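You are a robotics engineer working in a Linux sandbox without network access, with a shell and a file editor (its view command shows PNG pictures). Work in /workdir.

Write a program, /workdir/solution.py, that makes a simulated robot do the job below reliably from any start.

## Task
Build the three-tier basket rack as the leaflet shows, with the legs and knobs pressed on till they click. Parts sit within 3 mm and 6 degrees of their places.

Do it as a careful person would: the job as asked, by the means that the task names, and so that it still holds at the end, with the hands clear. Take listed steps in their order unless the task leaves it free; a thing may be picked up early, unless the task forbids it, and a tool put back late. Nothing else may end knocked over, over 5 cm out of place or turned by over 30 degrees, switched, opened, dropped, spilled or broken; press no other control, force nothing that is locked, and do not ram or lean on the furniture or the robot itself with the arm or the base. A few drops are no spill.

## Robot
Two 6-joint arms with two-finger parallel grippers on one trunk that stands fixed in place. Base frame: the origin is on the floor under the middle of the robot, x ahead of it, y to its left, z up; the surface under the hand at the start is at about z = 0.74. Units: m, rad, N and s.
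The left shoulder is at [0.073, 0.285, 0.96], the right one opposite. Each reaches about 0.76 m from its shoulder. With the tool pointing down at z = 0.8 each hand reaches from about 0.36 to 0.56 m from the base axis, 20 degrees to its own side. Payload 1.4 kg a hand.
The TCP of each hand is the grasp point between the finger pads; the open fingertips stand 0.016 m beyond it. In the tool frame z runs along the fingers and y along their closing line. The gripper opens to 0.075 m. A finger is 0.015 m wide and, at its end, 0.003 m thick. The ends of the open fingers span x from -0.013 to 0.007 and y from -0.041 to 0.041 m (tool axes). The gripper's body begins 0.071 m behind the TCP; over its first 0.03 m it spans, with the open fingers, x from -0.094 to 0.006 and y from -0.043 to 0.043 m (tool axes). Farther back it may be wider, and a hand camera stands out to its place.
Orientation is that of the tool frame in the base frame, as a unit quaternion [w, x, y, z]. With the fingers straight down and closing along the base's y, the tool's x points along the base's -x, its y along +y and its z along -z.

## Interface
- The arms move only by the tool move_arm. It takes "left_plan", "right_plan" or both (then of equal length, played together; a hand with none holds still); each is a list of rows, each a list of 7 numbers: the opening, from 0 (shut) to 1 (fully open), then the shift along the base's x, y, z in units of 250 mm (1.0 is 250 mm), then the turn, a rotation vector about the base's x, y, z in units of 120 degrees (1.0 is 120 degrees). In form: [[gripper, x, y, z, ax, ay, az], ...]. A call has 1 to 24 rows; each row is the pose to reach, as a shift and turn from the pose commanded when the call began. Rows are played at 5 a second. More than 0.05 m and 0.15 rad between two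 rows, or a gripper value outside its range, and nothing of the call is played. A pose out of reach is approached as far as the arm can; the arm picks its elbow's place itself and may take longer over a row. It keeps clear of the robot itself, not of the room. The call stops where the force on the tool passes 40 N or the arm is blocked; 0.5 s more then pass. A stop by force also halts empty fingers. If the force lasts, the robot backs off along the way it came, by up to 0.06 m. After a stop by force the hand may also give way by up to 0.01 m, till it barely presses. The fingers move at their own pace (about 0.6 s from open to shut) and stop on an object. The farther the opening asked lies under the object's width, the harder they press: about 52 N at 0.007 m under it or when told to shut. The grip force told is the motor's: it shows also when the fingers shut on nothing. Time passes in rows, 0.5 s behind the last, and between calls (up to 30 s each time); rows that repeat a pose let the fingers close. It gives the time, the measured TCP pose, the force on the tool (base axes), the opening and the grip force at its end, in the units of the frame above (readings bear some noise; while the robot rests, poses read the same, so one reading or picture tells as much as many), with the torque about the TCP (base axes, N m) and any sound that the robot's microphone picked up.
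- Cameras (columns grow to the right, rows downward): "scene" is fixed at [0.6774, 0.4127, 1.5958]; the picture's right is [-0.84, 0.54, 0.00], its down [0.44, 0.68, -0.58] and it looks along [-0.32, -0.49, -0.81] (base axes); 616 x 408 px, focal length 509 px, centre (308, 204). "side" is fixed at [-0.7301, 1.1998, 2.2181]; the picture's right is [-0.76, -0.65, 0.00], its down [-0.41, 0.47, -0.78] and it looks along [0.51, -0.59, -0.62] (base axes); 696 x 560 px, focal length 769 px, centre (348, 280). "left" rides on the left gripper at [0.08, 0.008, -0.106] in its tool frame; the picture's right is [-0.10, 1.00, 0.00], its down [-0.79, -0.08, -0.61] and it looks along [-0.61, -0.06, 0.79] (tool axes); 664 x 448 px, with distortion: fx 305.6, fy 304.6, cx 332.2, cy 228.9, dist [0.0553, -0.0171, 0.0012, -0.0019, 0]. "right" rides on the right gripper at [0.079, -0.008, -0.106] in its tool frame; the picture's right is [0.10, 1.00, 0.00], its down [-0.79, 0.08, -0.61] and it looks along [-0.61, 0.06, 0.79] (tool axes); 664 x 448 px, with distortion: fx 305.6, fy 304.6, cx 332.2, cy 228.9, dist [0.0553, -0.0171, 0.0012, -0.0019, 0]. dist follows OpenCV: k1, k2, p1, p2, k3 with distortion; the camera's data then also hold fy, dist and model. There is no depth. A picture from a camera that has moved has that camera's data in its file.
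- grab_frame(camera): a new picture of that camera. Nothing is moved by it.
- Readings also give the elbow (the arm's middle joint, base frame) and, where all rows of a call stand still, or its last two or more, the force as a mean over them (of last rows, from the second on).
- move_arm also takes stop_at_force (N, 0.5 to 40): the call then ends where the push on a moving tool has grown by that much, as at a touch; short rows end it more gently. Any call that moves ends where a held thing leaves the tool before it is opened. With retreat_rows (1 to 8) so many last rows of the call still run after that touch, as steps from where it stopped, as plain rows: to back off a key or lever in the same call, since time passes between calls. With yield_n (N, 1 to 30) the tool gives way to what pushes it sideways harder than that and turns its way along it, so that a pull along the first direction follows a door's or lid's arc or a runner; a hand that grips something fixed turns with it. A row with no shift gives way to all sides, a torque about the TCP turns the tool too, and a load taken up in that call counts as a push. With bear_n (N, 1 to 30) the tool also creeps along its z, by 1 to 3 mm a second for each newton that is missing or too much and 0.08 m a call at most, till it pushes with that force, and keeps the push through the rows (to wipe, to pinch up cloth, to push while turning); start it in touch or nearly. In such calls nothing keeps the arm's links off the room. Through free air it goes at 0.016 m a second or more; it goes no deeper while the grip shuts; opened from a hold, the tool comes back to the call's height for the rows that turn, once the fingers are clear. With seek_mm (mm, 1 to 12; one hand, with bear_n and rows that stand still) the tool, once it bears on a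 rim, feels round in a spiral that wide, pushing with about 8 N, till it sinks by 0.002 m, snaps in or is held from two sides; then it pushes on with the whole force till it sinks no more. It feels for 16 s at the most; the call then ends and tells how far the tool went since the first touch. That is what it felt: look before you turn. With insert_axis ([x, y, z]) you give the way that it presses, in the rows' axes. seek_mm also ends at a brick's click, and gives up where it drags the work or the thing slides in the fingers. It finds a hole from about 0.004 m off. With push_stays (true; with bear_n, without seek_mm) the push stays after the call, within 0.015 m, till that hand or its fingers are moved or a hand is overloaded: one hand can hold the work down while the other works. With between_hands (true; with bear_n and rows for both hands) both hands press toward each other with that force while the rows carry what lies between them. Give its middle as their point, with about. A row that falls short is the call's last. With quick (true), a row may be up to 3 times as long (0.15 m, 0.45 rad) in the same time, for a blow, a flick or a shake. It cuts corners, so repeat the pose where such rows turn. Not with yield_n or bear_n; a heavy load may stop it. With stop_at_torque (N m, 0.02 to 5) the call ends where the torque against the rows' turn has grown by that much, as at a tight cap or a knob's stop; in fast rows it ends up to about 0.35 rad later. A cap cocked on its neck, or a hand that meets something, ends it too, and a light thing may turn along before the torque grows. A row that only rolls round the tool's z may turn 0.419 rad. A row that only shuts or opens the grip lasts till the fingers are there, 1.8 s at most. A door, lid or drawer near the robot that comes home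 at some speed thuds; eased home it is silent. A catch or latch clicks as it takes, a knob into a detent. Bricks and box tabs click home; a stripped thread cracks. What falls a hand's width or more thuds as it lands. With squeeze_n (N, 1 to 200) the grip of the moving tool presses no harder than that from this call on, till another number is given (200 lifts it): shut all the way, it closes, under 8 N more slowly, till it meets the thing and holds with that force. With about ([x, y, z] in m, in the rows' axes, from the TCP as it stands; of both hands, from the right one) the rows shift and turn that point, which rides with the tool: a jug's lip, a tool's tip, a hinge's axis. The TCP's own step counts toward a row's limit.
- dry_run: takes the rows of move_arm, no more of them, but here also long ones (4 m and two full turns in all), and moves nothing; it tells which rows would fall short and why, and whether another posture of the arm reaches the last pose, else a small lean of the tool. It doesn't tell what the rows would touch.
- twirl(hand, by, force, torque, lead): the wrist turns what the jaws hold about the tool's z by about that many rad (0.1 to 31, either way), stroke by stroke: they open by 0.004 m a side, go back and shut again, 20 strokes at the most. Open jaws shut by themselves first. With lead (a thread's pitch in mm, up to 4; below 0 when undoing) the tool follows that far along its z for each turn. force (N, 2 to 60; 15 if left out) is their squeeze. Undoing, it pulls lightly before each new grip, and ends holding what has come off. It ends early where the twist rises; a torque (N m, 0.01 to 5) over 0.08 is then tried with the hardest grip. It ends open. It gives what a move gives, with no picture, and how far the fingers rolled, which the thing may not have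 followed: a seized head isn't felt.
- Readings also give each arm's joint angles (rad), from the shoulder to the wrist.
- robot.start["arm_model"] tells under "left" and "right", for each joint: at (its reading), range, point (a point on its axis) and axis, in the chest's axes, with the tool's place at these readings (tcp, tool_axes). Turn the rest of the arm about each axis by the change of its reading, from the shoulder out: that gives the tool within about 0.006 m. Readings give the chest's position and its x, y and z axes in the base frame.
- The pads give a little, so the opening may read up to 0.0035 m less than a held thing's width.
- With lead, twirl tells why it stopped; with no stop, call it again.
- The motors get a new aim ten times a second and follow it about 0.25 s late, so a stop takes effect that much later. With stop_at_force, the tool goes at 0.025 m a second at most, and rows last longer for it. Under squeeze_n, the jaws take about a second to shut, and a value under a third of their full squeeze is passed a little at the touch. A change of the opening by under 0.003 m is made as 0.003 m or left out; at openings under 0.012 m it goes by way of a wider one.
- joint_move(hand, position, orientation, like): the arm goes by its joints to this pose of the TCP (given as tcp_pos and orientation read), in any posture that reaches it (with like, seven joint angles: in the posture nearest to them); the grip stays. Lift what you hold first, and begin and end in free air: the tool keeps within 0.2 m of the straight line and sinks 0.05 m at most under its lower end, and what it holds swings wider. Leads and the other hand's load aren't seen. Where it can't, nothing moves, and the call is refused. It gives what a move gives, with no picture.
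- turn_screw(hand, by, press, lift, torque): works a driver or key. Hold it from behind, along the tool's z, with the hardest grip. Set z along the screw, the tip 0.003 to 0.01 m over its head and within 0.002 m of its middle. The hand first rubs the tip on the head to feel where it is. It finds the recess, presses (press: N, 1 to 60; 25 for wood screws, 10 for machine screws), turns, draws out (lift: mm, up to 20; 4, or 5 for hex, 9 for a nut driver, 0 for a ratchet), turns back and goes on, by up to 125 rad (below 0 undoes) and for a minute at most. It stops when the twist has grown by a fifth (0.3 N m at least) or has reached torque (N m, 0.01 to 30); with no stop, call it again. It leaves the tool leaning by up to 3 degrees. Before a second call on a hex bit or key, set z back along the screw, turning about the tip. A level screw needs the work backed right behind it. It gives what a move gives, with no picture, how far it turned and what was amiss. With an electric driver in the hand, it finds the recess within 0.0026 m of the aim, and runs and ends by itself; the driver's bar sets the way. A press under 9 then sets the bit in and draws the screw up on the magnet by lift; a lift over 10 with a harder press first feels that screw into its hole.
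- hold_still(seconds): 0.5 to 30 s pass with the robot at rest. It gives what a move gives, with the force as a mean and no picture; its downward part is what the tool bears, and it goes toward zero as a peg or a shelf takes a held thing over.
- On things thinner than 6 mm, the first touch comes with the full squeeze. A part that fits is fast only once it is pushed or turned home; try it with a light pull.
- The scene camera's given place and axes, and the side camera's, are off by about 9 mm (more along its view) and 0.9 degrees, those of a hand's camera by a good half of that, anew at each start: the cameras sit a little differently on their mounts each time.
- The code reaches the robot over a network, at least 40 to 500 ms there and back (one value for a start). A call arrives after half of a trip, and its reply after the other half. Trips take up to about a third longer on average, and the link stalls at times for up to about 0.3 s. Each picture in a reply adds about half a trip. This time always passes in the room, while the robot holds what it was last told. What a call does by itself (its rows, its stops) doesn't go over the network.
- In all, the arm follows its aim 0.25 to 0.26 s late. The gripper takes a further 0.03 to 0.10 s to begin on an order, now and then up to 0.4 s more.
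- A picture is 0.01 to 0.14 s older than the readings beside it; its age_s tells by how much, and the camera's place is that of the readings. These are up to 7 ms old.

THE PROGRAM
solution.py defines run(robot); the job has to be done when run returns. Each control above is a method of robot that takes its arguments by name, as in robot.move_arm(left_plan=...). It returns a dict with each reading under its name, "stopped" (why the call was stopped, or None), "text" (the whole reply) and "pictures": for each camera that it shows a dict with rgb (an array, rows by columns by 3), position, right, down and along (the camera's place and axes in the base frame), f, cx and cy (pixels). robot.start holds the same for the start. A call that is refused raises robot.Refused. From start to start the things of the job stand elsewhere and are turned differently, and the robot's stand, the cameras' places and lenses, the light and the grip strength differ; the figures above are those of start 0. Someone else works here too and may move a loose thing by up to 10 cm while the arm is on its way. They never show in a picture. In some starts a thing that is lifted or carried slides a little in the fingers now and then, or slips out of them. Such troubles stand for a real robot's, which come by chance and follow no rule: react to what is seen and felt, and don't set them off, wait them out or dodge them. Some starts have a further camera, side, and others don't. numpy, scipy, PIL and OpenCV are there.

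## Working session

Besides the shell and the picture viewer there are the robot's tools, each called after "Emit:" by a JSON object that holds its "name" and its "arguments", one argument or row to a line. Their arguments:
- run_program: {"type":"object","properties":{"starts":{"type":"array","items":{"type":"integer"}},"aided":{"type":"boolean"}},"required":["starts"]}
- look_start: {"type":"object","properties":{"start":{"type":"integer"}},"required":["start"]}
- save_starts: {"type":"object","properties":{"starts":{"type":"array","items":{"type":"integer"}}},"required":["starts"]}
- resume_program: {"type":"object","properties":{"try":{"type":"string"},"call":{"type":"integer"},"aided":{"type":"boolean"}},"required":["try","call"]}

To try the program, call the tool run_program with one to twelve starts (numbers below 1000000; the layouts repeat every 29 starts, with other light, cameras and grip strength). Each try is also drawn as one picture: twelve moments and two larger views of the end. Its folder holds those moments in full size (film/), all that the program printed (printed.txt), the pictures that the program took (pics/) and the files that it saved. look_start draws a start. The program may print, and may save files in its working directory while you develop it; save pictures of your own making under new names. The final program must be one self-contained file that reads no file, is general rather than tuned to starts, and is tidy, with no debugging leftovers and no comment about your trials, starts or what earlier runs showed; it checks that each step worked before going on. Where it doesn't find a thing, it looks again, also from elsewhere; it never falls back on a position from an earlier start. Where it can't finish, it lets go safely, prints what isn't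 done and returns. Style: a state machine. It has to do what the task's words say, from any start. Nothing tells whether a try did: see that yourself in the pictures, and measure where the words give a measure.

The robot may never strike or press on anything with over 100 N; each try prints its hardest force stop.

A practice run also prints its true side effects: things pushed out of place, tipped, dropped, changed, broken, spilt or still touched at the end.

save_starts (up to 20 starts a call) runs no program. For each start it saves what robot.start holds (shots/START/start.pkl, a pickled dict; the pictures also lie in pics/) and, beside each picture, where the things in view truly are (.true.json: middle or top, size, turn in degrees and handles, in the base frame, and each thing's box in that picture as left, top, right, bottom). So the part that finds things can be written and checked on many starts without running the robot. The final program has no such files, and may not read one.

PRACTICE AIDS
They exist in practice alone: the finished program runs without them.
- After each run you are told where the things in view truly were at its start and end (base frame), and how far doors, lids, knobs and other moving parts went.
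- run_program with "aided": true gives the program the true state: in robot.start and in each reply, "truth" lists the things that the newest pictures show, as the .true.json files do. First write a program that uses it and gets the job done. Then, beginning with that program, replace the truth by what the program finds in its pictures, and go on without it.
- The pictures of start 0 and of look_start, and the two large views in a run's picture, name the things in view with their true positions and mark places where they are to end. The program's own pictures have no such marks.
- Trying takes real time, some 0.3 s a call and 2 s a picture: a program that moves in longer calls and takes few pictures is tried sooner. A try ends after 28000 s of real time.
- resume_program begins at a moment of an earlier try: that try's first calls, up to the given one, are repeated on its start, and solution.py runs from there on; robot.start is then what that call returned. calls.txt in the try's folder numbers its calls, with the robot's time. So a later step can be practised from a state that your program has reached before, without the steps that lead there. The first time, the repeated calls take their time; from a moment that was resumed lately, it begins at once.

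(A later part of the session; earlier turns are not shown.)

```bash
cd /workdir && cat src/k_scout.py src/z_dev.py
```

```text
# ---------------------------------------------------------------- looking for the parts

SURE = 0.2


def overlap(first, second):
    """Whether two parts can't both be where they seem to be."""
    depth = -first.shape.distance(apply(inv(first.world()) @ second.world(), second.kind.skin)).min()
    return depth > 2.5 * MM or first.kind is second.kind and np.linalg.norm(first.middle() - second.middle()) < 0.4 * first.shape.radius


class Scout:
    """Keeps the world's list of parts true to the pictures."""

    def __init__(self, rig, world, mover):
        self.rig, self.world, self.mover = rig, world, mover
        self.spots = CELLS[3:-6:2, 4:-4:2, 0].reshape(-1, 3)
        self.unseen = np.where(self.spots[:, 1] < 0.42, 1.0, 0.2)

    def of(self, kind, colour):
        """The parts of a kind, the surest first."""
        return sorted((part for part in self.world.bodies() if part.kind is kind and part.colour == colour),
                      key=lambda part: -part.trust())

    def missing(self):
        return [(kind, colour) for kind, colour, count in KIT
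                if sum(part.trust() >= SURE for part in self.of(kind, colour)) < count]

    def observe(self, view, fitted=None):
        """Follow, drop and add loose parts by what a picture shows; one may have been fitted to it already."""
        doubts = []
        for part in [part for part in self.world.parts if part.parent is None and not part.built and part is not fitted]:
            seen = self.follow(view, part)
            seen.score -= UNUSUAL * part.kind.tipped(part.place)
            if seen.shown > 0.5 and seen.score < 0.8:
                doubts.append((part, seen))
        lacking = self.missing()
        for kind, colour, count in KIT:
            doubted = [(part, seen) for part, seen in doubts if part.kind is kind and part.colour == colour]
            if not doubted and ((kind, colour) not in lacking or kind is DIVIDER and (HOLDER, "wood") in lacking):
                continue
            known = [body for part in self.world.parts if all(part is not d for d, _ in doubted)
                     for body in [part] + part.contents]
            for new in find(view, kind, colour, known):
                old = next((d for d in doubted if overlap(d[0], new)), None)
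                if old:
                    doubted.remove(old)
                    if new.score > old[1].score + 0.03:
                        old[0].place = new.place
                    old[0].credit(new.score)
                elif self.plausible(new):
                    new.credit(new.score)
                    self.world.parts.append(new)
            for part, seen in doubted:
                if seen.score < 0.45:
                    self.world.remove(part)
            for extra in self.of(kind, colour)[count + (count > 1):]:
                self.world.remove(extra)
        self.world.carve(view)

    def follow(self, view, part):
        """Fit a known part to a picture, and keep the fit if it is good and from about as near as the last."""
        others, before = self.world.bodies(), part.place
        seen = Evidence(view, part, others)
        if seen.shown < 0.12:
            return seen
        seen = settle(view, part, others, {part: loose(0.004, 0.08)}, (7, 3))
        distance = np.linalg.norm(part.middle() - view.world()[:3, 3]) / max(seen.shown, 0.1) ** 0.5
        moved = np.linalg.norm(part.place[:3, 3] - before[:3, 3]) > 0.01 * (1 + distance)
        if (seen.score > 0.6 or seen.edges > 0.75) and (distance < 1.3 * part.distance or moved and seen.score > 0.8):
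            part.place, part.distance = part.kind.level(part.place, before), distance
        else:
            part.place = before
        if seen.shown > 0.5 and seen.score >= 0.8:
            part.credit(seen.score)
        return seen

    def plausible(self, part):
        """Whether a new part lies on the bench, about within reach and clear of the others."""
        return (apply(part.place, part.kind.skin)[:, 0].min() > BENCH_LOW[0] - 0.01
                and min(np.linalg.norm((part.middle() - arm.foot)[:2]) for arm in self.rig.arms) < 0.71 + part.shape.radius
                and not any(overlap(body, part) for body in self.world.standing()))

    def viewpoint(self, arm, points, weights, count=300, heights=(0.88, 1.02)):
        """Angles from which a hand's camera sees much of these points, nearby and from above."""
        centre = points[RANDOM.choice(len(points), count, p=weights / weights.sum())]
        azimuth = np.arctan2(centre[:, 1] - arm.foot[1], centre[:, 0] - arm.foot[0])
        tilt, swing, roll = RANDOM.uniform([-15, -35, -90], [45, 35, 90], (count, 3)).T * DEG
        axes = turns(azimuth, 2) @ turns(math.pi - tilt, 1) @ turns(swing, 0) @ turns(roll, 2)
        sight = axes @ unit(np.array([-0.3, 0, 1]))
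        drop = RANDOM.uniform(*heights, count) + 0.1 - centre[:, 2]
        eyes = centre + sight * (drop / np.minimum(sight[:, 2], -0.3))[:, None] + RANDOM.normal(0, 0.02, (count, 3))
        tools = poses(eyes - axes @ CAMERA, axes)
        q, slack = arm.solve(tools)
        ok = (slack > 0.1) & (sight[:, 2] < -0.6)
        if ok.any():
            ok[ok] = self.world.room(*arm.balls(q[ok], OPEN), other=arm.other.balls(arm.other.parking, OPEN)) > 0.03
        gains = []
        for camera in tools[ok] @ arm.mount:
            seen = apply(inv(camera), points)
            x, y = (seen[:, :2] / np.maximum(seen[:, 2:], 1e-3)).T
            shown = (np.abs(x) < 0.95) & (y > -0.66) & (y < 0.12)
            gains.append((weights * shown / np.maximum(np.linalg.norm(seen, axis=1), 0.3) ** 2).sum())
        return [q[ok][k] for k in np.argsort(gains)[::-1][:4]]

    def visit(self, arm, viewpoints):
        """A picture from the first of these viewpoints that the arm can get to, fixed in the base frame."""
        for q in viewpoints:
            if self.mover.reach(arm, q, OPEN, shake=0.75):
                view = self.rig.look(arm)
                view.attach(None)
                return view
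        return None

    def note(self, view):
        """Mark the spots of the bench that a picture showed well."""
        pixels, ok = view.shown(apply(inv(view.world()), self.spots))
        eye = view.world()[:3, 3]
        ok &= np.linalg.norm(self.spots - eye, axis=1) < 0.5
        for body in self.world.standing():
            into = inv(body.world())
            ok[ok] = np.isinf(body.shape.hit(apply(into, eye), (self.spots[ok] - eye) @ into[:3, :3].T))
        self.unseen[ok] *= 0.1

    def survey(self):
        """Look at the baskets from both hands to learn the arms' faults, and find the parts in these pictures."""
        self.world.carve(self.rig.overlook("scene"))
        for arm in self.rig.arms[::-1]:
            self.mover.park(arm)
        fixed = [self.rig.overlook(camera) for camera in ("scene", "side") if camera in self.rig.robot.start["pictures"]]
        wide = loose(0.02, 0.2, 0.012, 0.05)
        for view in fixed:
            self.world.carve(view)
        rough = [part for kind, colour, _ in KIT[:3] for part in find(fixed[0], kind, colour, [], rests=kind.rests[:1], free=wide)[:1]]
        corners = np.array([apply(part.place, corner) for part in rough for corner in POSTS]).reshape(-1, 3)
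        shots, sightings, unknown = [], [], np.where(self.world.clean(self.spots), 0.4, 1.5)
        for arm in self.rig.arms:
            count, weights = 0, np.where(np.linalg.norm(corners - arm.foot, axis=1) < 0.78, 25.0, 0.1)
            for _ in range(8):
                near = np.linalg.norm(self.spots - arm.foot, axis=1) < 0.7
                view = self.visit(arm, self.viewpoint(arm, np.vstack([self.spots, corners]),
                                                      np.append(self.unseen * near * unknown + 1e-3, weights), 120))
                if view:
                    shots.append((arm, arm.q, view))
                    self.note(view)
                    weights[view.shown(apply(inv(view.place), corners))[1]] *= 0.7
                    found = self.sightings(arm, view, wide)
                    sightings += found
                    count += bool(found)
                if count == 4:
                    break
        if not sightings:
            raise Trouble("no basket can be seen")
        for colour, place in calibrate(self.rig.arms, sightings).items():
            self.world.parts.append(Part(BASKET, colour, place))
            self.world.parts[-1].credit(1.0)
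        self.world.unknown[:], self.world.cleanness[:] = True, 0
        for camera, view in zip(list(self.rig.cameras), fixed):
            Fit([view], {view: [0.012] * 3 + [0.02] * 3}, self.world.parts, reach=20)
            self.rig.cameras[camera] = view.place
        for arm, q, view in shots:
            view.place = arm.tool(q) @ arm.mount
            self.observe(view)
        for view in fixed:
            self.world.carve(view)
        for arm in self.rig.arms:
            arm.update()

    @staticmethod
    def sightings(arm, view, free):
        found = []
        for kind, colour, _ in KIT[:3]:
            for part in find(view, kind, colour, [], rests=kind.rests[:1], free=free, least=0.76)[:1]:
                fit = Fit([view], {part: 2 * free}, [part], reach=3)
                turn = np.kron(np.eye(2), arm.node.place[:3, :3].T)
                found.append((arm, arm.q, colour, inv(arm.node.place) @ part.place, turn @ fit.spread(part) @ turn.T))
        return found

    def focus(self, arm, part, least=0.6):
        """Find a part anew from close by, and by it how high the hand is."""
        whole, view = part.parent if isinstance(part.parent, Part) else part, self.rig.look(arm)
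        free = {whole: loose(4 * MM, 4 * DEG, 0.01 * MM, 0.01 * DEG), arm.node: loose(0.01 * MM, 0.01 * DEG, 3 * MM, 0.5 * DEG)}
        priors = whole.place, arm.node.place
        seen = settle(view, whole, self.world.bodies(), free, (7, 3, NUDGES, 20, 30))
        log("focus", part.kind.name, f"shown {seen.shown:.2f} score {seen.score:.2f} edges {seen.edges:.2f}", gap(whole.place, priors[0]) * S6, gap(arm.node.place, priors[1]) * S6)
        show(view, [whole] + whole.contents, self.world.bodies())
        if max(seen.score, seen.edges) < least:
            whole.place, arm.node.place = priors
            self.observe(view)
            self.doubt(whole)
            raise Trouble(f"the {whole.kind.name} can't be made out where it was")
        whole.place, whole.distance = whole.kind.level(whole.place, priors[0]), 0.2
        arm.trim = arm.node.place @ inv(arm.tool(arm.q))
        self.observe(view, whole if seen.score > 0.75 or whole.kind is not CUP else None)
        if part is not whole and (seen := Evidence(view, part, self.world.bodies())).score < least and seen.edges < 0.8:
            raise Trouble(f"the {part.kind.name} can't be made out in its holder")

    def doubt(self, part):
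        """Have the next search look for a part again, first where it was."""
        part.credits = 0.0
        self.unseen += 30 * np.exp(-(np.linalg.norm((self.spots - part.middle())[:, :2], axis=1) / 0.1) ** 2)

    def forget(self, part):
        self.doubt(part)
        self.world.remove(part)

    def face(self, arm, body):
        """A picture of a body from some place over it."""
        points = apply(body.world(), body.kind.skin)
        return self.visit(arm, self.viewpoint(arm, points, np.ones(len(points)), heights=points[:, 2].max() + np.array([0.03, 0.17])))

    def refind(self, seat):
        """Find the rack anew by the basket on this seat, its top one."""
        site, free = seat.chain()[-1], [arm for arm in self.rig.arms if not arm.held]
        for attempt in range(5):
            view = self.face(free[attempt % len(free)], seat.part) if attempt else self.rig.overlook("scene")
            found = view and find(view, BASKET, seat.colour, [], BASKET.rests[:1], least=0.62, level=seat.world()[2, 3])
            if found:
                shift = BASKET.nearest_spin(found[0].place, seat.world()) @ inv(seat.world())
                log("refound", attempt, found[0].score, gap(shift @ site.place, site.place) * S6)
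                site.place = BASKET.level(shift @ site.place, site.place)
                return
        raise Trouble("the rack can't be found")

    def search(self):
        """Take one more picture of where the bench has been seen least."""
        unknown = np.where(self.world.clean(self.spots), 0.2, 1)
        wants = [self.unseen * unknown * (np.linalg.norm(self.spots - arm.foot, axis=1) < 0.76) for arm in self.rig.arms]
        arm, weights = max(zip(self.rig.arms, wants), key=lambda pair: pair[1].sum() * RANDOM.uniform(0.5, 1))
        view = self.visit(arm, self.viewpoint(arm, self.spots, weights + 1e-9))
        if view:
            self.observe(view)
            self.note(view)
        self.unseen *= 0.9
        self.unseen += 0.002


# ---------------------------------------------------------------- DEV
import pickle, gzip, os, time, sys, traceback, glob
np.set_printoptions(precision=2, suppress=True, linewidth=170)
S6 = np.array([1e3] * 3 + [57.3] * 3)
DEV = dict(calls=0, t0=time.time(), log=None, replies=[], simt=0.0, shown=0)


def log(*a):
    line = f"[{DEV['calls']} {DEV['simt']:.0f}s {time.process_time():.0f}c] " + " ".join(str(x) for x in a)
    if DEV["log"]:
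        DEV["log"].write(line + "\n"); DEV["log"].flush()
    else:
        print(line)


def describe(plan):
    def one(s):
        return f"{s.arm.side[0]} c{s.cost:.1f} at{s.tool[:3,3]*1e3//1} tilt{angle_between(-EZ,s.tool[:3,2])/DEG:.0f}"
    g = plan.take.grasp
    if not plan.put:
        t = plan.take
        return log("PLAN RAKE", t.at.kind.name, t.at.middle()[:2] * 1e3 // 1, one(t), f"roll{t.q[5]/DEG:.0f} pull{np.linalg.norm(t.tools[2]-t.tools[1])*1e3:.0f} beyond{np.linalg.norm((apply(t.tool,EZ*.014)-t.at.middle())[:2])*1e3:.0f}")
    log("PLAN", plan.take.at.colour, plan.take.at.kind.name, one(plan.take), "->", "pass " + one(plan.give) + " " + one(plan.receive) + " ->" if plan.give else "",
        "SEAT" if plan.put.at.parent else "spot", one(plan.put), "grasp", g.tool[:3, 3] * 1e3 // 1, g.tool[:3, 2])


def drawn(v, bodies, s=1.5, others=()):
    im = cv2.resize(v.rgb[..., ::-1].astype(np.uint8), None, fx=s, fy=s, interpolation=cv2.INTER_CUBIC)
    for b in bodies:
        P, u, n, o = v.outline(b, list(bodies) + list(others))
        for p, k in zip(u, o):
            cv2.circle(im, (int(((p[0] + .5) * s - .5) * 16), int(((p[1] + .5) * s - .5) * 16)), 11, (255, 0, 255) if k else (255, 255, 0), -1, cv2.LINE_AA, 4)
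    return im


def show(view, bodies, others=()):
    if DEV.get("dir"):
        DEV["shown"] += 1
        cv2.imwrite(f"{DEV['dir']}/v{DEV['calls']:04d}_{DEV['shown']}.jpg", drawn(view, bodies, 1.5, others))


def constants():
    out = {"TRUNK": TRUNK, "PALM": PALM}
    for k in (BASKET, DIVIDER, LEG, KNOB, CUP, HOLDER):
        out["K" + k.name] = k; out["S" + k.name] = k.shape
    return out


class Saver(pickle.Pickler):
    def persistent_id(self, obj):
        if isinstance(obj, Recorder): return "robot"
        if isinstance(obj, type) and obj.__module__ == Node.__module__: return "T" + obj.__name__
        if isinstance(obj, Grasp):
            for k in (BASKET, DIVIDER, LEG, KNOB, CUP):
                if any(obj is g for g in k.grasps): return ("G", k.name, obj.tool.tobytes(), obj.width)
        if isinstance(obj, (Kind, Shape)):
            return next(n for n, c in constants().items() if c is obj)
        return None


class Loader(pickle.Unpickler):
    def persistent_load(self, pid):
        if pid == "robot": return self.robot
        if isinstance(pid, tuple):
            tool = np.frombuffer(pid[2]).reshape(4, 4).copy()
            return next((g for g in constants()["K" + pid[1]].grasps if np.allclose(g.tool, tool, atol=1e-6)), Grasp(tool, pid[3], 0))
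        if pid[0] == "T" and pid != "TRUNK": return globals()[pid[1:]]
        return constants()[pid]


def checkpoint(job, state):
    log("STATE", state.__name__)
    if DEV.get("dir"):
        field, job.world.field = job.world.field, None
        pairs, job.mover.planner.pairs = job.mover.planner.pairs, {}
        with gzip.open(f"{DEV['dir']}/s{DEV['calls']:04d}_{state.__name__}.pk", "wb", 1) as f:
            Saver(f).dump((job, state.__name__, RANDOM.bit_generator.state, DEV["calls"]))
        job.world.field, job.mover.planner.pairs = field, pairs


def restore(path, robot):
    loader = Loader(gzip.open(path)); loader.robot = robot
    job, name, RANDOM.bit_generator.state, DEV["calls"] = loader.load()
    for k, v in dict(stuck=[], reserved=[], costs={}).items(): job.foreman.__dict__.setdefault(k, v)
    for p in job.world.bodies(): p.__dict__.setdefault('moves', 0)
    return job, getattr(job, name)


class Recorder:
    def __init__(self, robot):
        self.robot, self.start = robot, robot.start
        self.Refused = getattr(robot, "Refused", Exception)

    def __getattr__(self, name):
        def call(**kw):
            DEV["calls"] += 1
            reply = getattr(self.robot, name)(**kw)
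            DEV["simt"] = reply.get("time", DEV["simt"])
            if DEV.get("dir"):
                with open(f"{DEV['dir']}/replies.pk", "ab") as f:
                    light = dict(reply, pictures={c: dict(p, rgb=cv2.imencode(".png", p["rgb"], [cv2.IMWRITE_PNG_COMPRESSION, 1])[1]) for c, p in (reply.get("pictures") or {}).items()})
                    pickle.dump((DEV["calls"], name, kw, light), f)
            if name != "grab_frame":
                odd = [l for l in reply["text"].split("\n") if l.strip() and not l.startswith(("left_", "right_", "time", "chest", "left ", "right "))]
                if odd: log("  TEXT", " | ".join(odd)[:400])
            return reply
        return call


def run(robot):
    os.makedirs("dev", exist_ok=True)
    DEV["dir"] = "dev"; DEV["log"] = open("log.txt", "w")
    rec = Recorder(robot)
    pickle.dump(robot.start, open("dev/start.pk", "wb"))
    global print
    say = print
    print = lambda *a: (log("PRINT", *a), say(*a))
    try:
        if RESUME:
            job, state = restore(RESUME, rec)
            state = getattr(job, RESUME_STATE) if RESUME_STATE else state
        else:
            job = Job(rec); state = job.survey
        job.run(state)
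    except SystemExit:
        pass
    except Exception:
        log(traceback.format_exc()); say(traceback.format_exc()[-600:])
    say("calls", DEV["calls"], "sim", DEV["simt"], "cpu", round(time.process_time()), "real", round(time.time() - DEV["t0"]))
```

```bash
cd /workdir && cat src/a_geom.py src/d_vision.py
```

```text
import itertools
import math

import cv2
import numpy as np
from scipy import ndimage
from scipy.spatial import ConvexHull, cKDTree
from scipy.spatial.distance import cdist
from scipy.spatial.transform import Rotation

cv2.setNumThreads(1)
MM = 0.001
DEG = math.pi / 180
EX, EY, EZ = np.eye(3)


# ---------------------------------------------------------------- geometry

def unit(v):
    return v / np.maximum(np.linalg.norm(v, axis=-1, keepdims=True), 1e-12)


def cross(a, b):
    a, b = np.asarray(a), np.asarray(b)
    return np.stack([a[..., 1] * b[..., 2] - a[..., 2] * b[..., 1], a[..., 2] * b[..., 0] - a[..., 0] * b[..., 2],
                     a[..., 0] * b[..., 1] - a[..., 1] * b[..., 0]], -1)


def rot(v):
    """Rotation matrix of a rotation vector."""
    x, y, z = v
    angle = math.sqrt(x * x + y * y + z * z)
    if angle < 1e-12:
        return np.eye(3)
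    k = np.array([[0, -z, y], [z, 0, -x], [-y, x, 0]]) / angle
    return np.eye(3) + math.sin(angle) * k + (1 - math.cos(angle)) * k @ k


def rotvec(r):
    """Rotation vector of a rotation matrix."""
    v = np.array([r[2, 1] - r[1, 2], r[0, 2] - r[2, 0], r[1, 0] - r[0, 1]]) / 2
    s, c = math.sqrt(v @ v), (r[0, 0] + r[1, 1] + r[2, 2] - 1) / 2
    if s < 1e-6:
        return v if c > 0 else Rotation.from_matrix(r).as_rotvec()
    return v * (math.atan2(s, c) / s)


def pose(p=(0, 0, 0), r=None):
    t = np.eye(4)
    t[:3, 3] = p
    if r is not None:
        t[:3, :3] = r
    return t


def flat_pose(x, y, z, yaw):
    return pose((x, y, z), rot(EZ * yaw))


def inv(t):
    return pose(-t[:3, :3].T @ t[:3, 3], t[:3, :3].T)


def apply(t, points):
    return np.asarray(points) @ t[:3, :3].T + t[:3, 3]


def nudge(t, d):
    """Pose t shifted by d[:3] and turned about its own origin by d[3:], both in its parent's axes."""
    return pose(t[:3, 3] + d[:3], rot(d[3:]) @ t[:3, :3])


def gap(a, b):
    """The nudge that takes pose b to pose a."""
    return np.concatenate([a[:3, 3] - b[:3, 3], rotvec(a[:3, :3] @ b[:3, :3].T)])


def yaw_of(t):
    return math.atan2(t[1, 0], t[0, 0])


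def wrap(angle, period=2 * math.pi):
    return (angle + period / 2) % period - period / 2


def angle_between(a, b):
    return math.atan2(np.linalg.norm(cross(a, b)), np.dot(a, b))


def turn_onto(a, b):
    """The least rotation that takes direction a to direction b."""
    return rot(unit(cross(a, b)) * angle_between(a, b))


def quaternion_pose(position, q):
    return pose(position, Rotation.from_quat([q[1], q[2], q[3], q[0]]).as_matrix())




def turns(angle, axis):
    """Rotation matrices about the x, y or z axis (0, 1, 2) for an array of angles."""
    r = np.zeros(np.shape(angle) + (3, 3))
    i, j = (axis + 1) % 3, (axis + 2) % 3
    r[..., axis, axis] = 1
    r[..., i, i] = r[..., j, j] = np.cos(angle)
    r[..., j, i] = np.sin(angle)
    r[..., i, j] = -r[..., j, i]
    return r


def poses(positions, rotations):
    t = np.zeros(np.broadcast_shapes(np.shape(positions)[:-1], np.shape(rotations)[:-2]) + (4, 4))
    t[..., :3, :3], t[..., :3, 3], t[..., 3, 3] = rotations, positions, 1
    return t


# ---------------------------------------------------------------- vision

class Node:
    """A pose, given in its parent's axes or, without a parent, in the base frame."""

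    def __init__(self, place, parent=None):
        self.place, self.parent = place, parent

    def world(self):
        return self.place if self.parent is None else self.parent.world() @ self.place

    def chain(self):
        return [self] + (self.parent.chain() if self.parent else [])

    def attach(self, parent):
        world = self.world()
        self.place, self.parent = world if parent is None else inv(parent.world()) @ world, parent


class Body(Node):
    """A shape of one colour at a pose."""

    def __init__(self, shape, colour, place, parent=None):
        super().__init__(place, parent)
        self.shape, self.colour = shape, colour


def sample(image, pixels):
    pixels = pixels.astype(np.float32)
    return cv2.remap(image, pixels[..., 0], pixels[..., 1], cv2.INTER_LINEAR, borderMode=cv2.BORDER_REPLICATE)


def disc(radius):
    return cv2.getStructuringElement(cv2.MORPH_ELLIPSE, (2 * radius + 1, 2 * radius + 1))


def camera_pose(picture):
    axes = np.array([picture["right"], picture["down"], picture["along"]]).T
    return pose(picture["position"], Rotation.from_matrix(axes).as_matrix())


class View(Node):
    """One picture with its camera's pose and lens."""

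    def __init__(self, picture, place, parent=None):
        super().__init__(place, parent)
        self.rgb = np.asarray(picture["rgb"], np.float32)
        self.height, self.width = self.rgb.shape[:2]
        self.focus = np.array([picture["f"], picture.get("fy", picture["f"])])
        self.centre = np.array([picture["cx"], picture["cy"]]) - 0.5
        self.lens = np.array(picture.get("dist", np.zeros(5)))
        self.open = np.ones((self.height, self.width), np.float32)
        self.table = np.array([150.0, 147.0, 128.0], np.float32)
        self.maps = {}

    def project(self, points):
        """Pixels of points given in the camera's axes."""
        z = np.maximum(points[..., 2], 1e-3)
        x, y = np.clip(points[..., 0] / z, -1.6, 1.6), np.clip(points[..., 1] / z, -1.6, 1.6)
        k1, k2, p1, p2, _ = self.lens
        r2 = x * x + y * y
        k = 1 + k1 * r2 + k2 * r2 * r2
        return np.stack([x * k + 2 * p1 * x * y + p2 * (r2 + 2 * x * x),
                         y * k + p1 * (r2 + 2 * y * y) + 2 * p2 * x * y], -1) * self.focus + self.centre

    def ray(self, pixel):
        """The direction, in the base frame, in which a pixel looks."""
        d = np.append((pixel - self.centre) / self.focus, 1.0)
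        for _ in range(4):
            d[:2] += (pixel - self.project(d)) / self.focus
        return self.world()[:3, :3] @ d

    def shown(self, points):
        """Pixels of points given in the camera's axes, and which of them lie in the free part of the picture."""
        pixels = self.project(points)
        ok = (points[..., 2] > 0.015) & (pixels > 3).all(-1) & (pixels < [self.width - 4, self.height - 4]).all(-1)
        at = pixels[ok].round().astype(int)
        ok[ok] = self.open[at[:, 1], at[:, 0]] > 0
        return pixels, ok

    def silhouette(self, shape, place, scale=1.0, origin=(0, 0), size=None):
        """The mask that a shape at a pose in the base frame covers, in a scaled window of the picture."""
        mask = np.zeros(size or (self.height, self.width), np.uint8)
        points = apply(inv(self.world()) @ place, shape.corners)
        pixels = ((self.project(points) - origin + 0.5) * scale - 0.5) * 16
        start = 0
        for piece in shape.pieces:
            part = slice(start, start + len(piece))
            start += len(piece)
            if points[part, 2].max() > 0.015:
                cv2.fillConvexPoly(mask, cv2.convexHull(pixels[part].astype(np.int32)), 1, cv2.LINE_8, 4)
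        return mask

    def cover(self, bodies, margin):
        """Leave out what these bodies hide."""
        for body in bodies:
            self.open[cv2.dilate(self.silhouette(body.shape, body.world()), disc(margin)) > 0] = 0

    def cover_balls(self, centres, radii):
        for centre, radius in zip(apply(inv(self.world()), centres), radii):
            sin = min(radius / np.linalg.norm(centre), 0.99)
            rim = ring(0, 0, math.sqrt(1 - sin * sin), sin) @ turn_onto(EZ, centre).T
            if rim[:, 2].max() > 0.5:
                cv2.fillConvexPoly(self.open, cv2.convexHull(self.project(rim).astype(np.int32)), 0)

    def point_at(self, pixel, z):
        """Where a pixel's ray meets the level z, or None."""
        eye, ray = self.world()[:3, 3], self.ray(np.asarray(pixel, float))
        return eye + ray * (z - eye[2]) / ray[2] if ray[2] * (z - eye[2]) > 1e-3 else None

    def table_colour(self):
        """The most common colour where the bench should be, or None if too little of it shows."""
        x, y = np.meshgrid(np.arange(0.26, 0.62, 0.005), np.arange(-0.5, 0.4, 0.005))
        grid = np.stack([x.ravel(), y.ravel(), np.full(x.size, TABLE)], 1)
        pixels, ok = self.shown(apply(inv(self.world()), grid))
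        if ok.sum() < 800:
            return None
        colours = np.log(sample(cv2.GaussianBlur(self.rgb, (0, 0), 1), pixels[ok][None])[0] + 3)
        hues = colours - colours.mean(1, keepdims=True)
        hue = np.array([0.05, 0.04, -0.09])
        for limit in (0.15, 0.08, 0.04, 0.03):
            near = np.linalg.norm(hues - hue, axis=1) < limit
            if near.sum() < 300:
                return None
            hue = np.median(hues[near], 0)
        return np.exp(np.median(colours[near], 0)) - 3

    def channels(self):
        """Light, blueness and redness, all 0 for the bench's colour, and the first two for the bench nearby."""
        if "channels" not in self.maps:
            r, g, b = cv2.split(np.log(cv2.GaussianBlur(self.rgb, (0, 0), 0.8) / self.table + 0.06) - 0.058)
            light, blue, red = (r + g + b) / 3, b - (r + g) / 2, r - g
            small = [cv2.resize(c, None, fx=0.25, fy=0.25, interpolation=cv2.INTER_AREA)
                     for c in (light, blue, red, self.open)]
            local = [np.zeros_like(small[0])] * 2
            for limit in (0.045, 0.03, 0.022):
                bench = ((np.abs(small[1] - local[1]) < limit) & (np.abs(small[2]) < 0.04) & (small[3] > 0.9)
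                         & (np.abs(small[0] - local[0]) < 8 * limit)).astype(np.float32)
                weight = cv2.GaussianBlur(bench, (0, 0), 6) + 0.02
                local = [cv2.GaussianBlur(c * bench, (0, 0), 6) / weight for c in small[:2]]
            self.maps["channels"] = [light, blue, red] + [cv2.resize(c, (self.width, self.height)) for c in local]
        return self.maps["channels"]

    def likeness(self, colour):
        """For each pixel, from -1 to 1, how much it looks like that colour; 0 where it is covered."""
        if colour not in self.maps:
            light, blue, red, local_light, local_blue = self.channels()
            tests = COLOURS[colour](light, blue, red, light - local_light, blue - local_blue)
            like = np.clip(np.minimum.reduce(tests), -1, 1)
            if colour in HOLED:
                _, labels, stats, _ = cv2.connectedComponentsWithStats((like < 0.3).astype(np.uint8), connectivity=4)
                like[(stats[:, 4] < 150)[labels]] = 1
            self.maps[colour] = like
        return self.maps[colour] * self.open

    def edge_field(self):
        """For each pixel, the way that an edge nearby runs: its strength times cosine and sine of twice its angle."""
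        gx, gy = (cv2.Sobel(cv2.GaussianBlur(self.rgb, (0, 0), 0.7), cv2.CV_32F, *order) / 8 for order in ((1, 0), (0, 1)))
        field = np.dstack([(gx * gx - gy * gy).sum(2), 2 * (gx * gy).sum(2)])
        return cv2.GaussianBlur(field * (self.open / (np.linalg.norm(field, axis=2) + 50))[..., None], (0, 0), 1.2)

    def scan(self, bodies, others, node, nudges, spread):
        """Move the node that the bodies ride on by the likely nudge that lays most of their edges on the picture's."""
        outlines = [self.outline(body, others) for body in bodies]
        points = np.vstack([apply(inv(node.world()) @ body.world(), o[0]) for body, o in zip(bodies, outlines)])
        every = len(points) // 400 + 1
        points, (nx, ny) = points[::every], np.vstack([o[2] for o in outlines])[::every].T
        if len(points):
            places = poses(node.place[:3, 3] + nudges[:, :3], Rotation.from_rotvec(nudges[:, 3:]).as_matrix() @ node.place[:3, :3])
            cameras = inv(self.world()) @ node.world() @ inv(node.place) @ places
            field, ways, scores = self.edge_field(), np.stack([nx * nx - ny * ny, 2 * nx * ny], 1), []
            for chunk in np.array_split(cameras, len(cameras) // 1000 + 1):
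                pixels = self.project(points @ np.swapaxes(chunk[:, :3, :3], 1, 2) + chunk[:, None, :3, 3])
                scores.append((sample(field, pixels) * ways).sum(2).mean(1))
            node.place = places[(np.concatenate(scores) - 0.02 * np.log1p(((nudges / spread) ** 2).sum(1))).argmax()]

    def may_hide(self, body, behind):
        a, b = (apply(x.world(), x.shape.middle) - self.world()[:3, 3] for x in (body, behind))
        halves = [math.asin(min(x.shape.radius / math.sqrt(v @ v), 1)) for x, v in ((body, a), (behind, b))]
        return a @ b > math.cos(sum(halves)) * math.sqrt((a @ a) * (b @ b))

    def unhidden(self, body, points, others):
        """Which points, given in a body's axes, none of the others hides."""
        eye, ok = apply(inv(body.world()), self.world()[:3, 3]), np.ones(len(points), bool)
        for other in others:
            if other is not body and self.may_hide(other, body):
                into = inv(other.world()) @ body.world()
                ok &= other.shape.hit(apply(into, eye), (points - eye) @ into[:3, :3].T) > 1
        return ok

    def outline(self, body, others):
        """The body's visible edge points: in its own axes, as pixels, their outward normals, and which are outline."""
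        relative = inv(self.world()) @ body.world()
        eye = inv(relative)[:3, 3]
        points, tangents = body.shape.in_sight(eye)
        ok = self.shown(apply(relative, points))[1]
        points, tangents = points[ok], tangents[ok]
        rays = points - eye
        aside = unit(cross(rays, tangents)) * (1.5 / self.focus[0] * np.linalg.norm(rays, axis=1))[:, None]
        free, free_back = np.isinf(body.shape.hit(eye, rays + aside)), np.isinf(body.shape.hit(eye, rays - aside))
        aside[free_back] *= -1
        ok = self.unhidden(body, np.vstack([points - 1.5 * aside, points + 1.5 * aside]), others).reshape(2, -1).all(0)
        points, tangents, aside = points[ok], tangents[ok], aside[ok]
        pixels = self.project(apply(relative, points))
        normals = unit(self.project(apply(relative, points + 1e-4 * tangents)) - pixels)[:, ::-1] * [-1, 1]
        normals *= np.sign((normals * (self.project(apply(relative, points + aside)) - pixels)).sum(1))[:, None]
        return points, pixels, normals, (free ^ free_back)[ok]

    def colour_edges(self, colour, pixels, normals, reach):
        """Along each normal: how far out the colour ends, and a weight."""
        steps = np.arange(-reach - 4.0, reach + 4.1)
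        line = pixels[:, None] + normals[:, None] * steps[:, None]
        inside = (line > 0).all(-1) & (line < [self.width - 1, self.height - 1]).all(-1)
        total = np.cumsum(sample(self.likeness(colour), line) * inside, 1)
        score = np.minimum(total[:, 4:-4] - total[:, :-8], total[:, 4:-4] - total[:, 8:]) / 4
        steps = steps[4:-4] + 0.5
        best = (score - 0.3 * np.abs(steps) / reach).argmax(1)
        return steps[best], 1.0 * (score[np.arange(len(best)), best] > 0.3)

    def sharp_edges(self, pixels, normals, reach):
        """Along each normal: how far out the strongest nearby edge lies, and a weight."""
        steps = np.arange(-reach - 1, reach + 1.1, 0.5)
        line = pixels[:, None] + normals[:, None] * steps[:, None]
        along = (normals[:, ::-1] * [-1, 1])[:, None]
        colours = sum(sample(self.rgb, line + k * along) for k in (-1, 0, 1)) / 3
        slope, steps = np.linalg.norm(colours[:, 2:] - colours[:, :-2], axis=2), steps[1:-1]
        peak = (slope[:, 1:-1] >= slope[:, 2:]) & (slope[:, 1:-1] > slope[:, :-2])
        best = (slope[:, 1:-1] * peak * np.exp(-0.5 * (steps[1:-1] / reach) ** 2)).argmax(1)
        rows = np.arange(len(best))
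        before, top, after = (slope[rows, best + k] for k in range(3))
        shift = np.clip(0.25 * (before - after) / np.minimum(before - 2 * top + after, -1e-6), -0.5, 0.5)
        return steps[best + 1] + shift, np.clip(top / 30, 0, 1) * (peak[rows, best] & (top > 8))


class Match:
    """A body's edges in one view, and where the picture has them."""

    def __init__(self, view, body, others, coarse):
        self.view, self.body, self.coarse = view, body, coarse
        self.points, _, self.normals, self.outer = view.outline(body, others)
        if coarse:
            self.points, self.normals, self.outer = (a[self.outer] for a in (self.points, self.normals, self.outer))
        self.found = self.weights = None

    def in_camera(self):
        return apply(inv(self.view.world()) @ self.body.world(), self.points)

    def search(self, reach):
        pixels = self.view.project(self.in_camera())
        if self.coarse:
            offsets, weights = self.view.colour_edges(self.body.colour, pixels, self.normals, reach)
        else:
            offsets, weights = self.view.sharp_edges(pixels, self.normals, reach)
        self.found, self.weights = pixels + self.normals * offsets[:, None], weights * np.where(self.outer, 1, 0.5)

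    def errors(self):
        return ((self.found - self.view.project(self.in_camera())) * self.normals).sum(1)

    def slopes(self, free):
        """How each edge point moves along its normal with a nudge of each free node."""
        seen, world = self.in_camera(), apply(self.body.world(), self.points)
        pull = np.c_[self.normals, -(self.normals * seen[:, :2]).sum(1) / seen[:, 2]]
        pull = (pull * (self.view.focus[0] / seen[:, 2:])) @ self.view.world()[:3, :3].T
        slopes = np.zeros((len(seen), len(free), 6))
        for k, node in enumerate(free):
            sign = (node in self.body.chain()) - (node in self.view.chain())
            if sign:
                axes = node.parent.world()[:3, :3] if node.parent else np.eye(3)
                slopes[:, k] = sign * np.c_[pull @ axes, cross(world - node.world()[:3, 3], pull) @ axes]
        return slopes.reshape(len(seen), -1)


class Fit:
    """Moves the free nodes ({node: six standard deviations}) till the bodies' edges lie on the pictures' edges."""

    def __init__(self, views, free, bodies, others=(), reach=8):
        self.free, self.priors = list(free), [node.place for node in free]
        self.stiffness = 1 / np.concatenate([np.asarray(free[node], float) for node in free]) ** 2
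        self.information = np.diag(self.stiffness)
        stages = [(r, r) for r in (30, 20, 12, 7, 4) if r <= reach] + [(2.5, 2), (1.5, 1.5)]
        for stage in stages:
            self.matches = [Match(view, body, list(bodies) + list(others), stage[0] > 3)
                            for view in views for body in bodies]
            self.matches = [m for m in self.matches if len(m.points)]
            for r in stage:
                for match in self.matches:
                    match.search(r)
                for share in (0.8, 0.6, 0.5) if r > 3 else (0.5, 0.4, 0.3):
                    self.step(r * share, 1 / max(r / 2, 1) ** 2)

    def step(self, scale, trust):
        self.information = np.diag(self.stiffness)
        push = -self.stiffness * np.concatenate([gap(n.place, p) for n, p in zip(self.free, self.priors)])
        for match in self.matches:
            errors, slopes = match.errors(), match.slopes(self.free)
            weights = trust * match.weights / (1 + (errors / scale) ** 2) ** 2
            self.information += slopes.T @ (slopes * weights[:, None])
            push += slopes.T @ (weights * errors)
        for node, d in zip(self.free, np.linalg.solve(self.information, push).reshape(-1, 6)):
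            node.place = nudge(node.place, d)

    def spread(self, node):
        """The covariance of a free node's pose."""
        k = 6 * self.free.index(node)
        return np.linalg.inv(self.information)[k:k + 6, k:k + 6]
```

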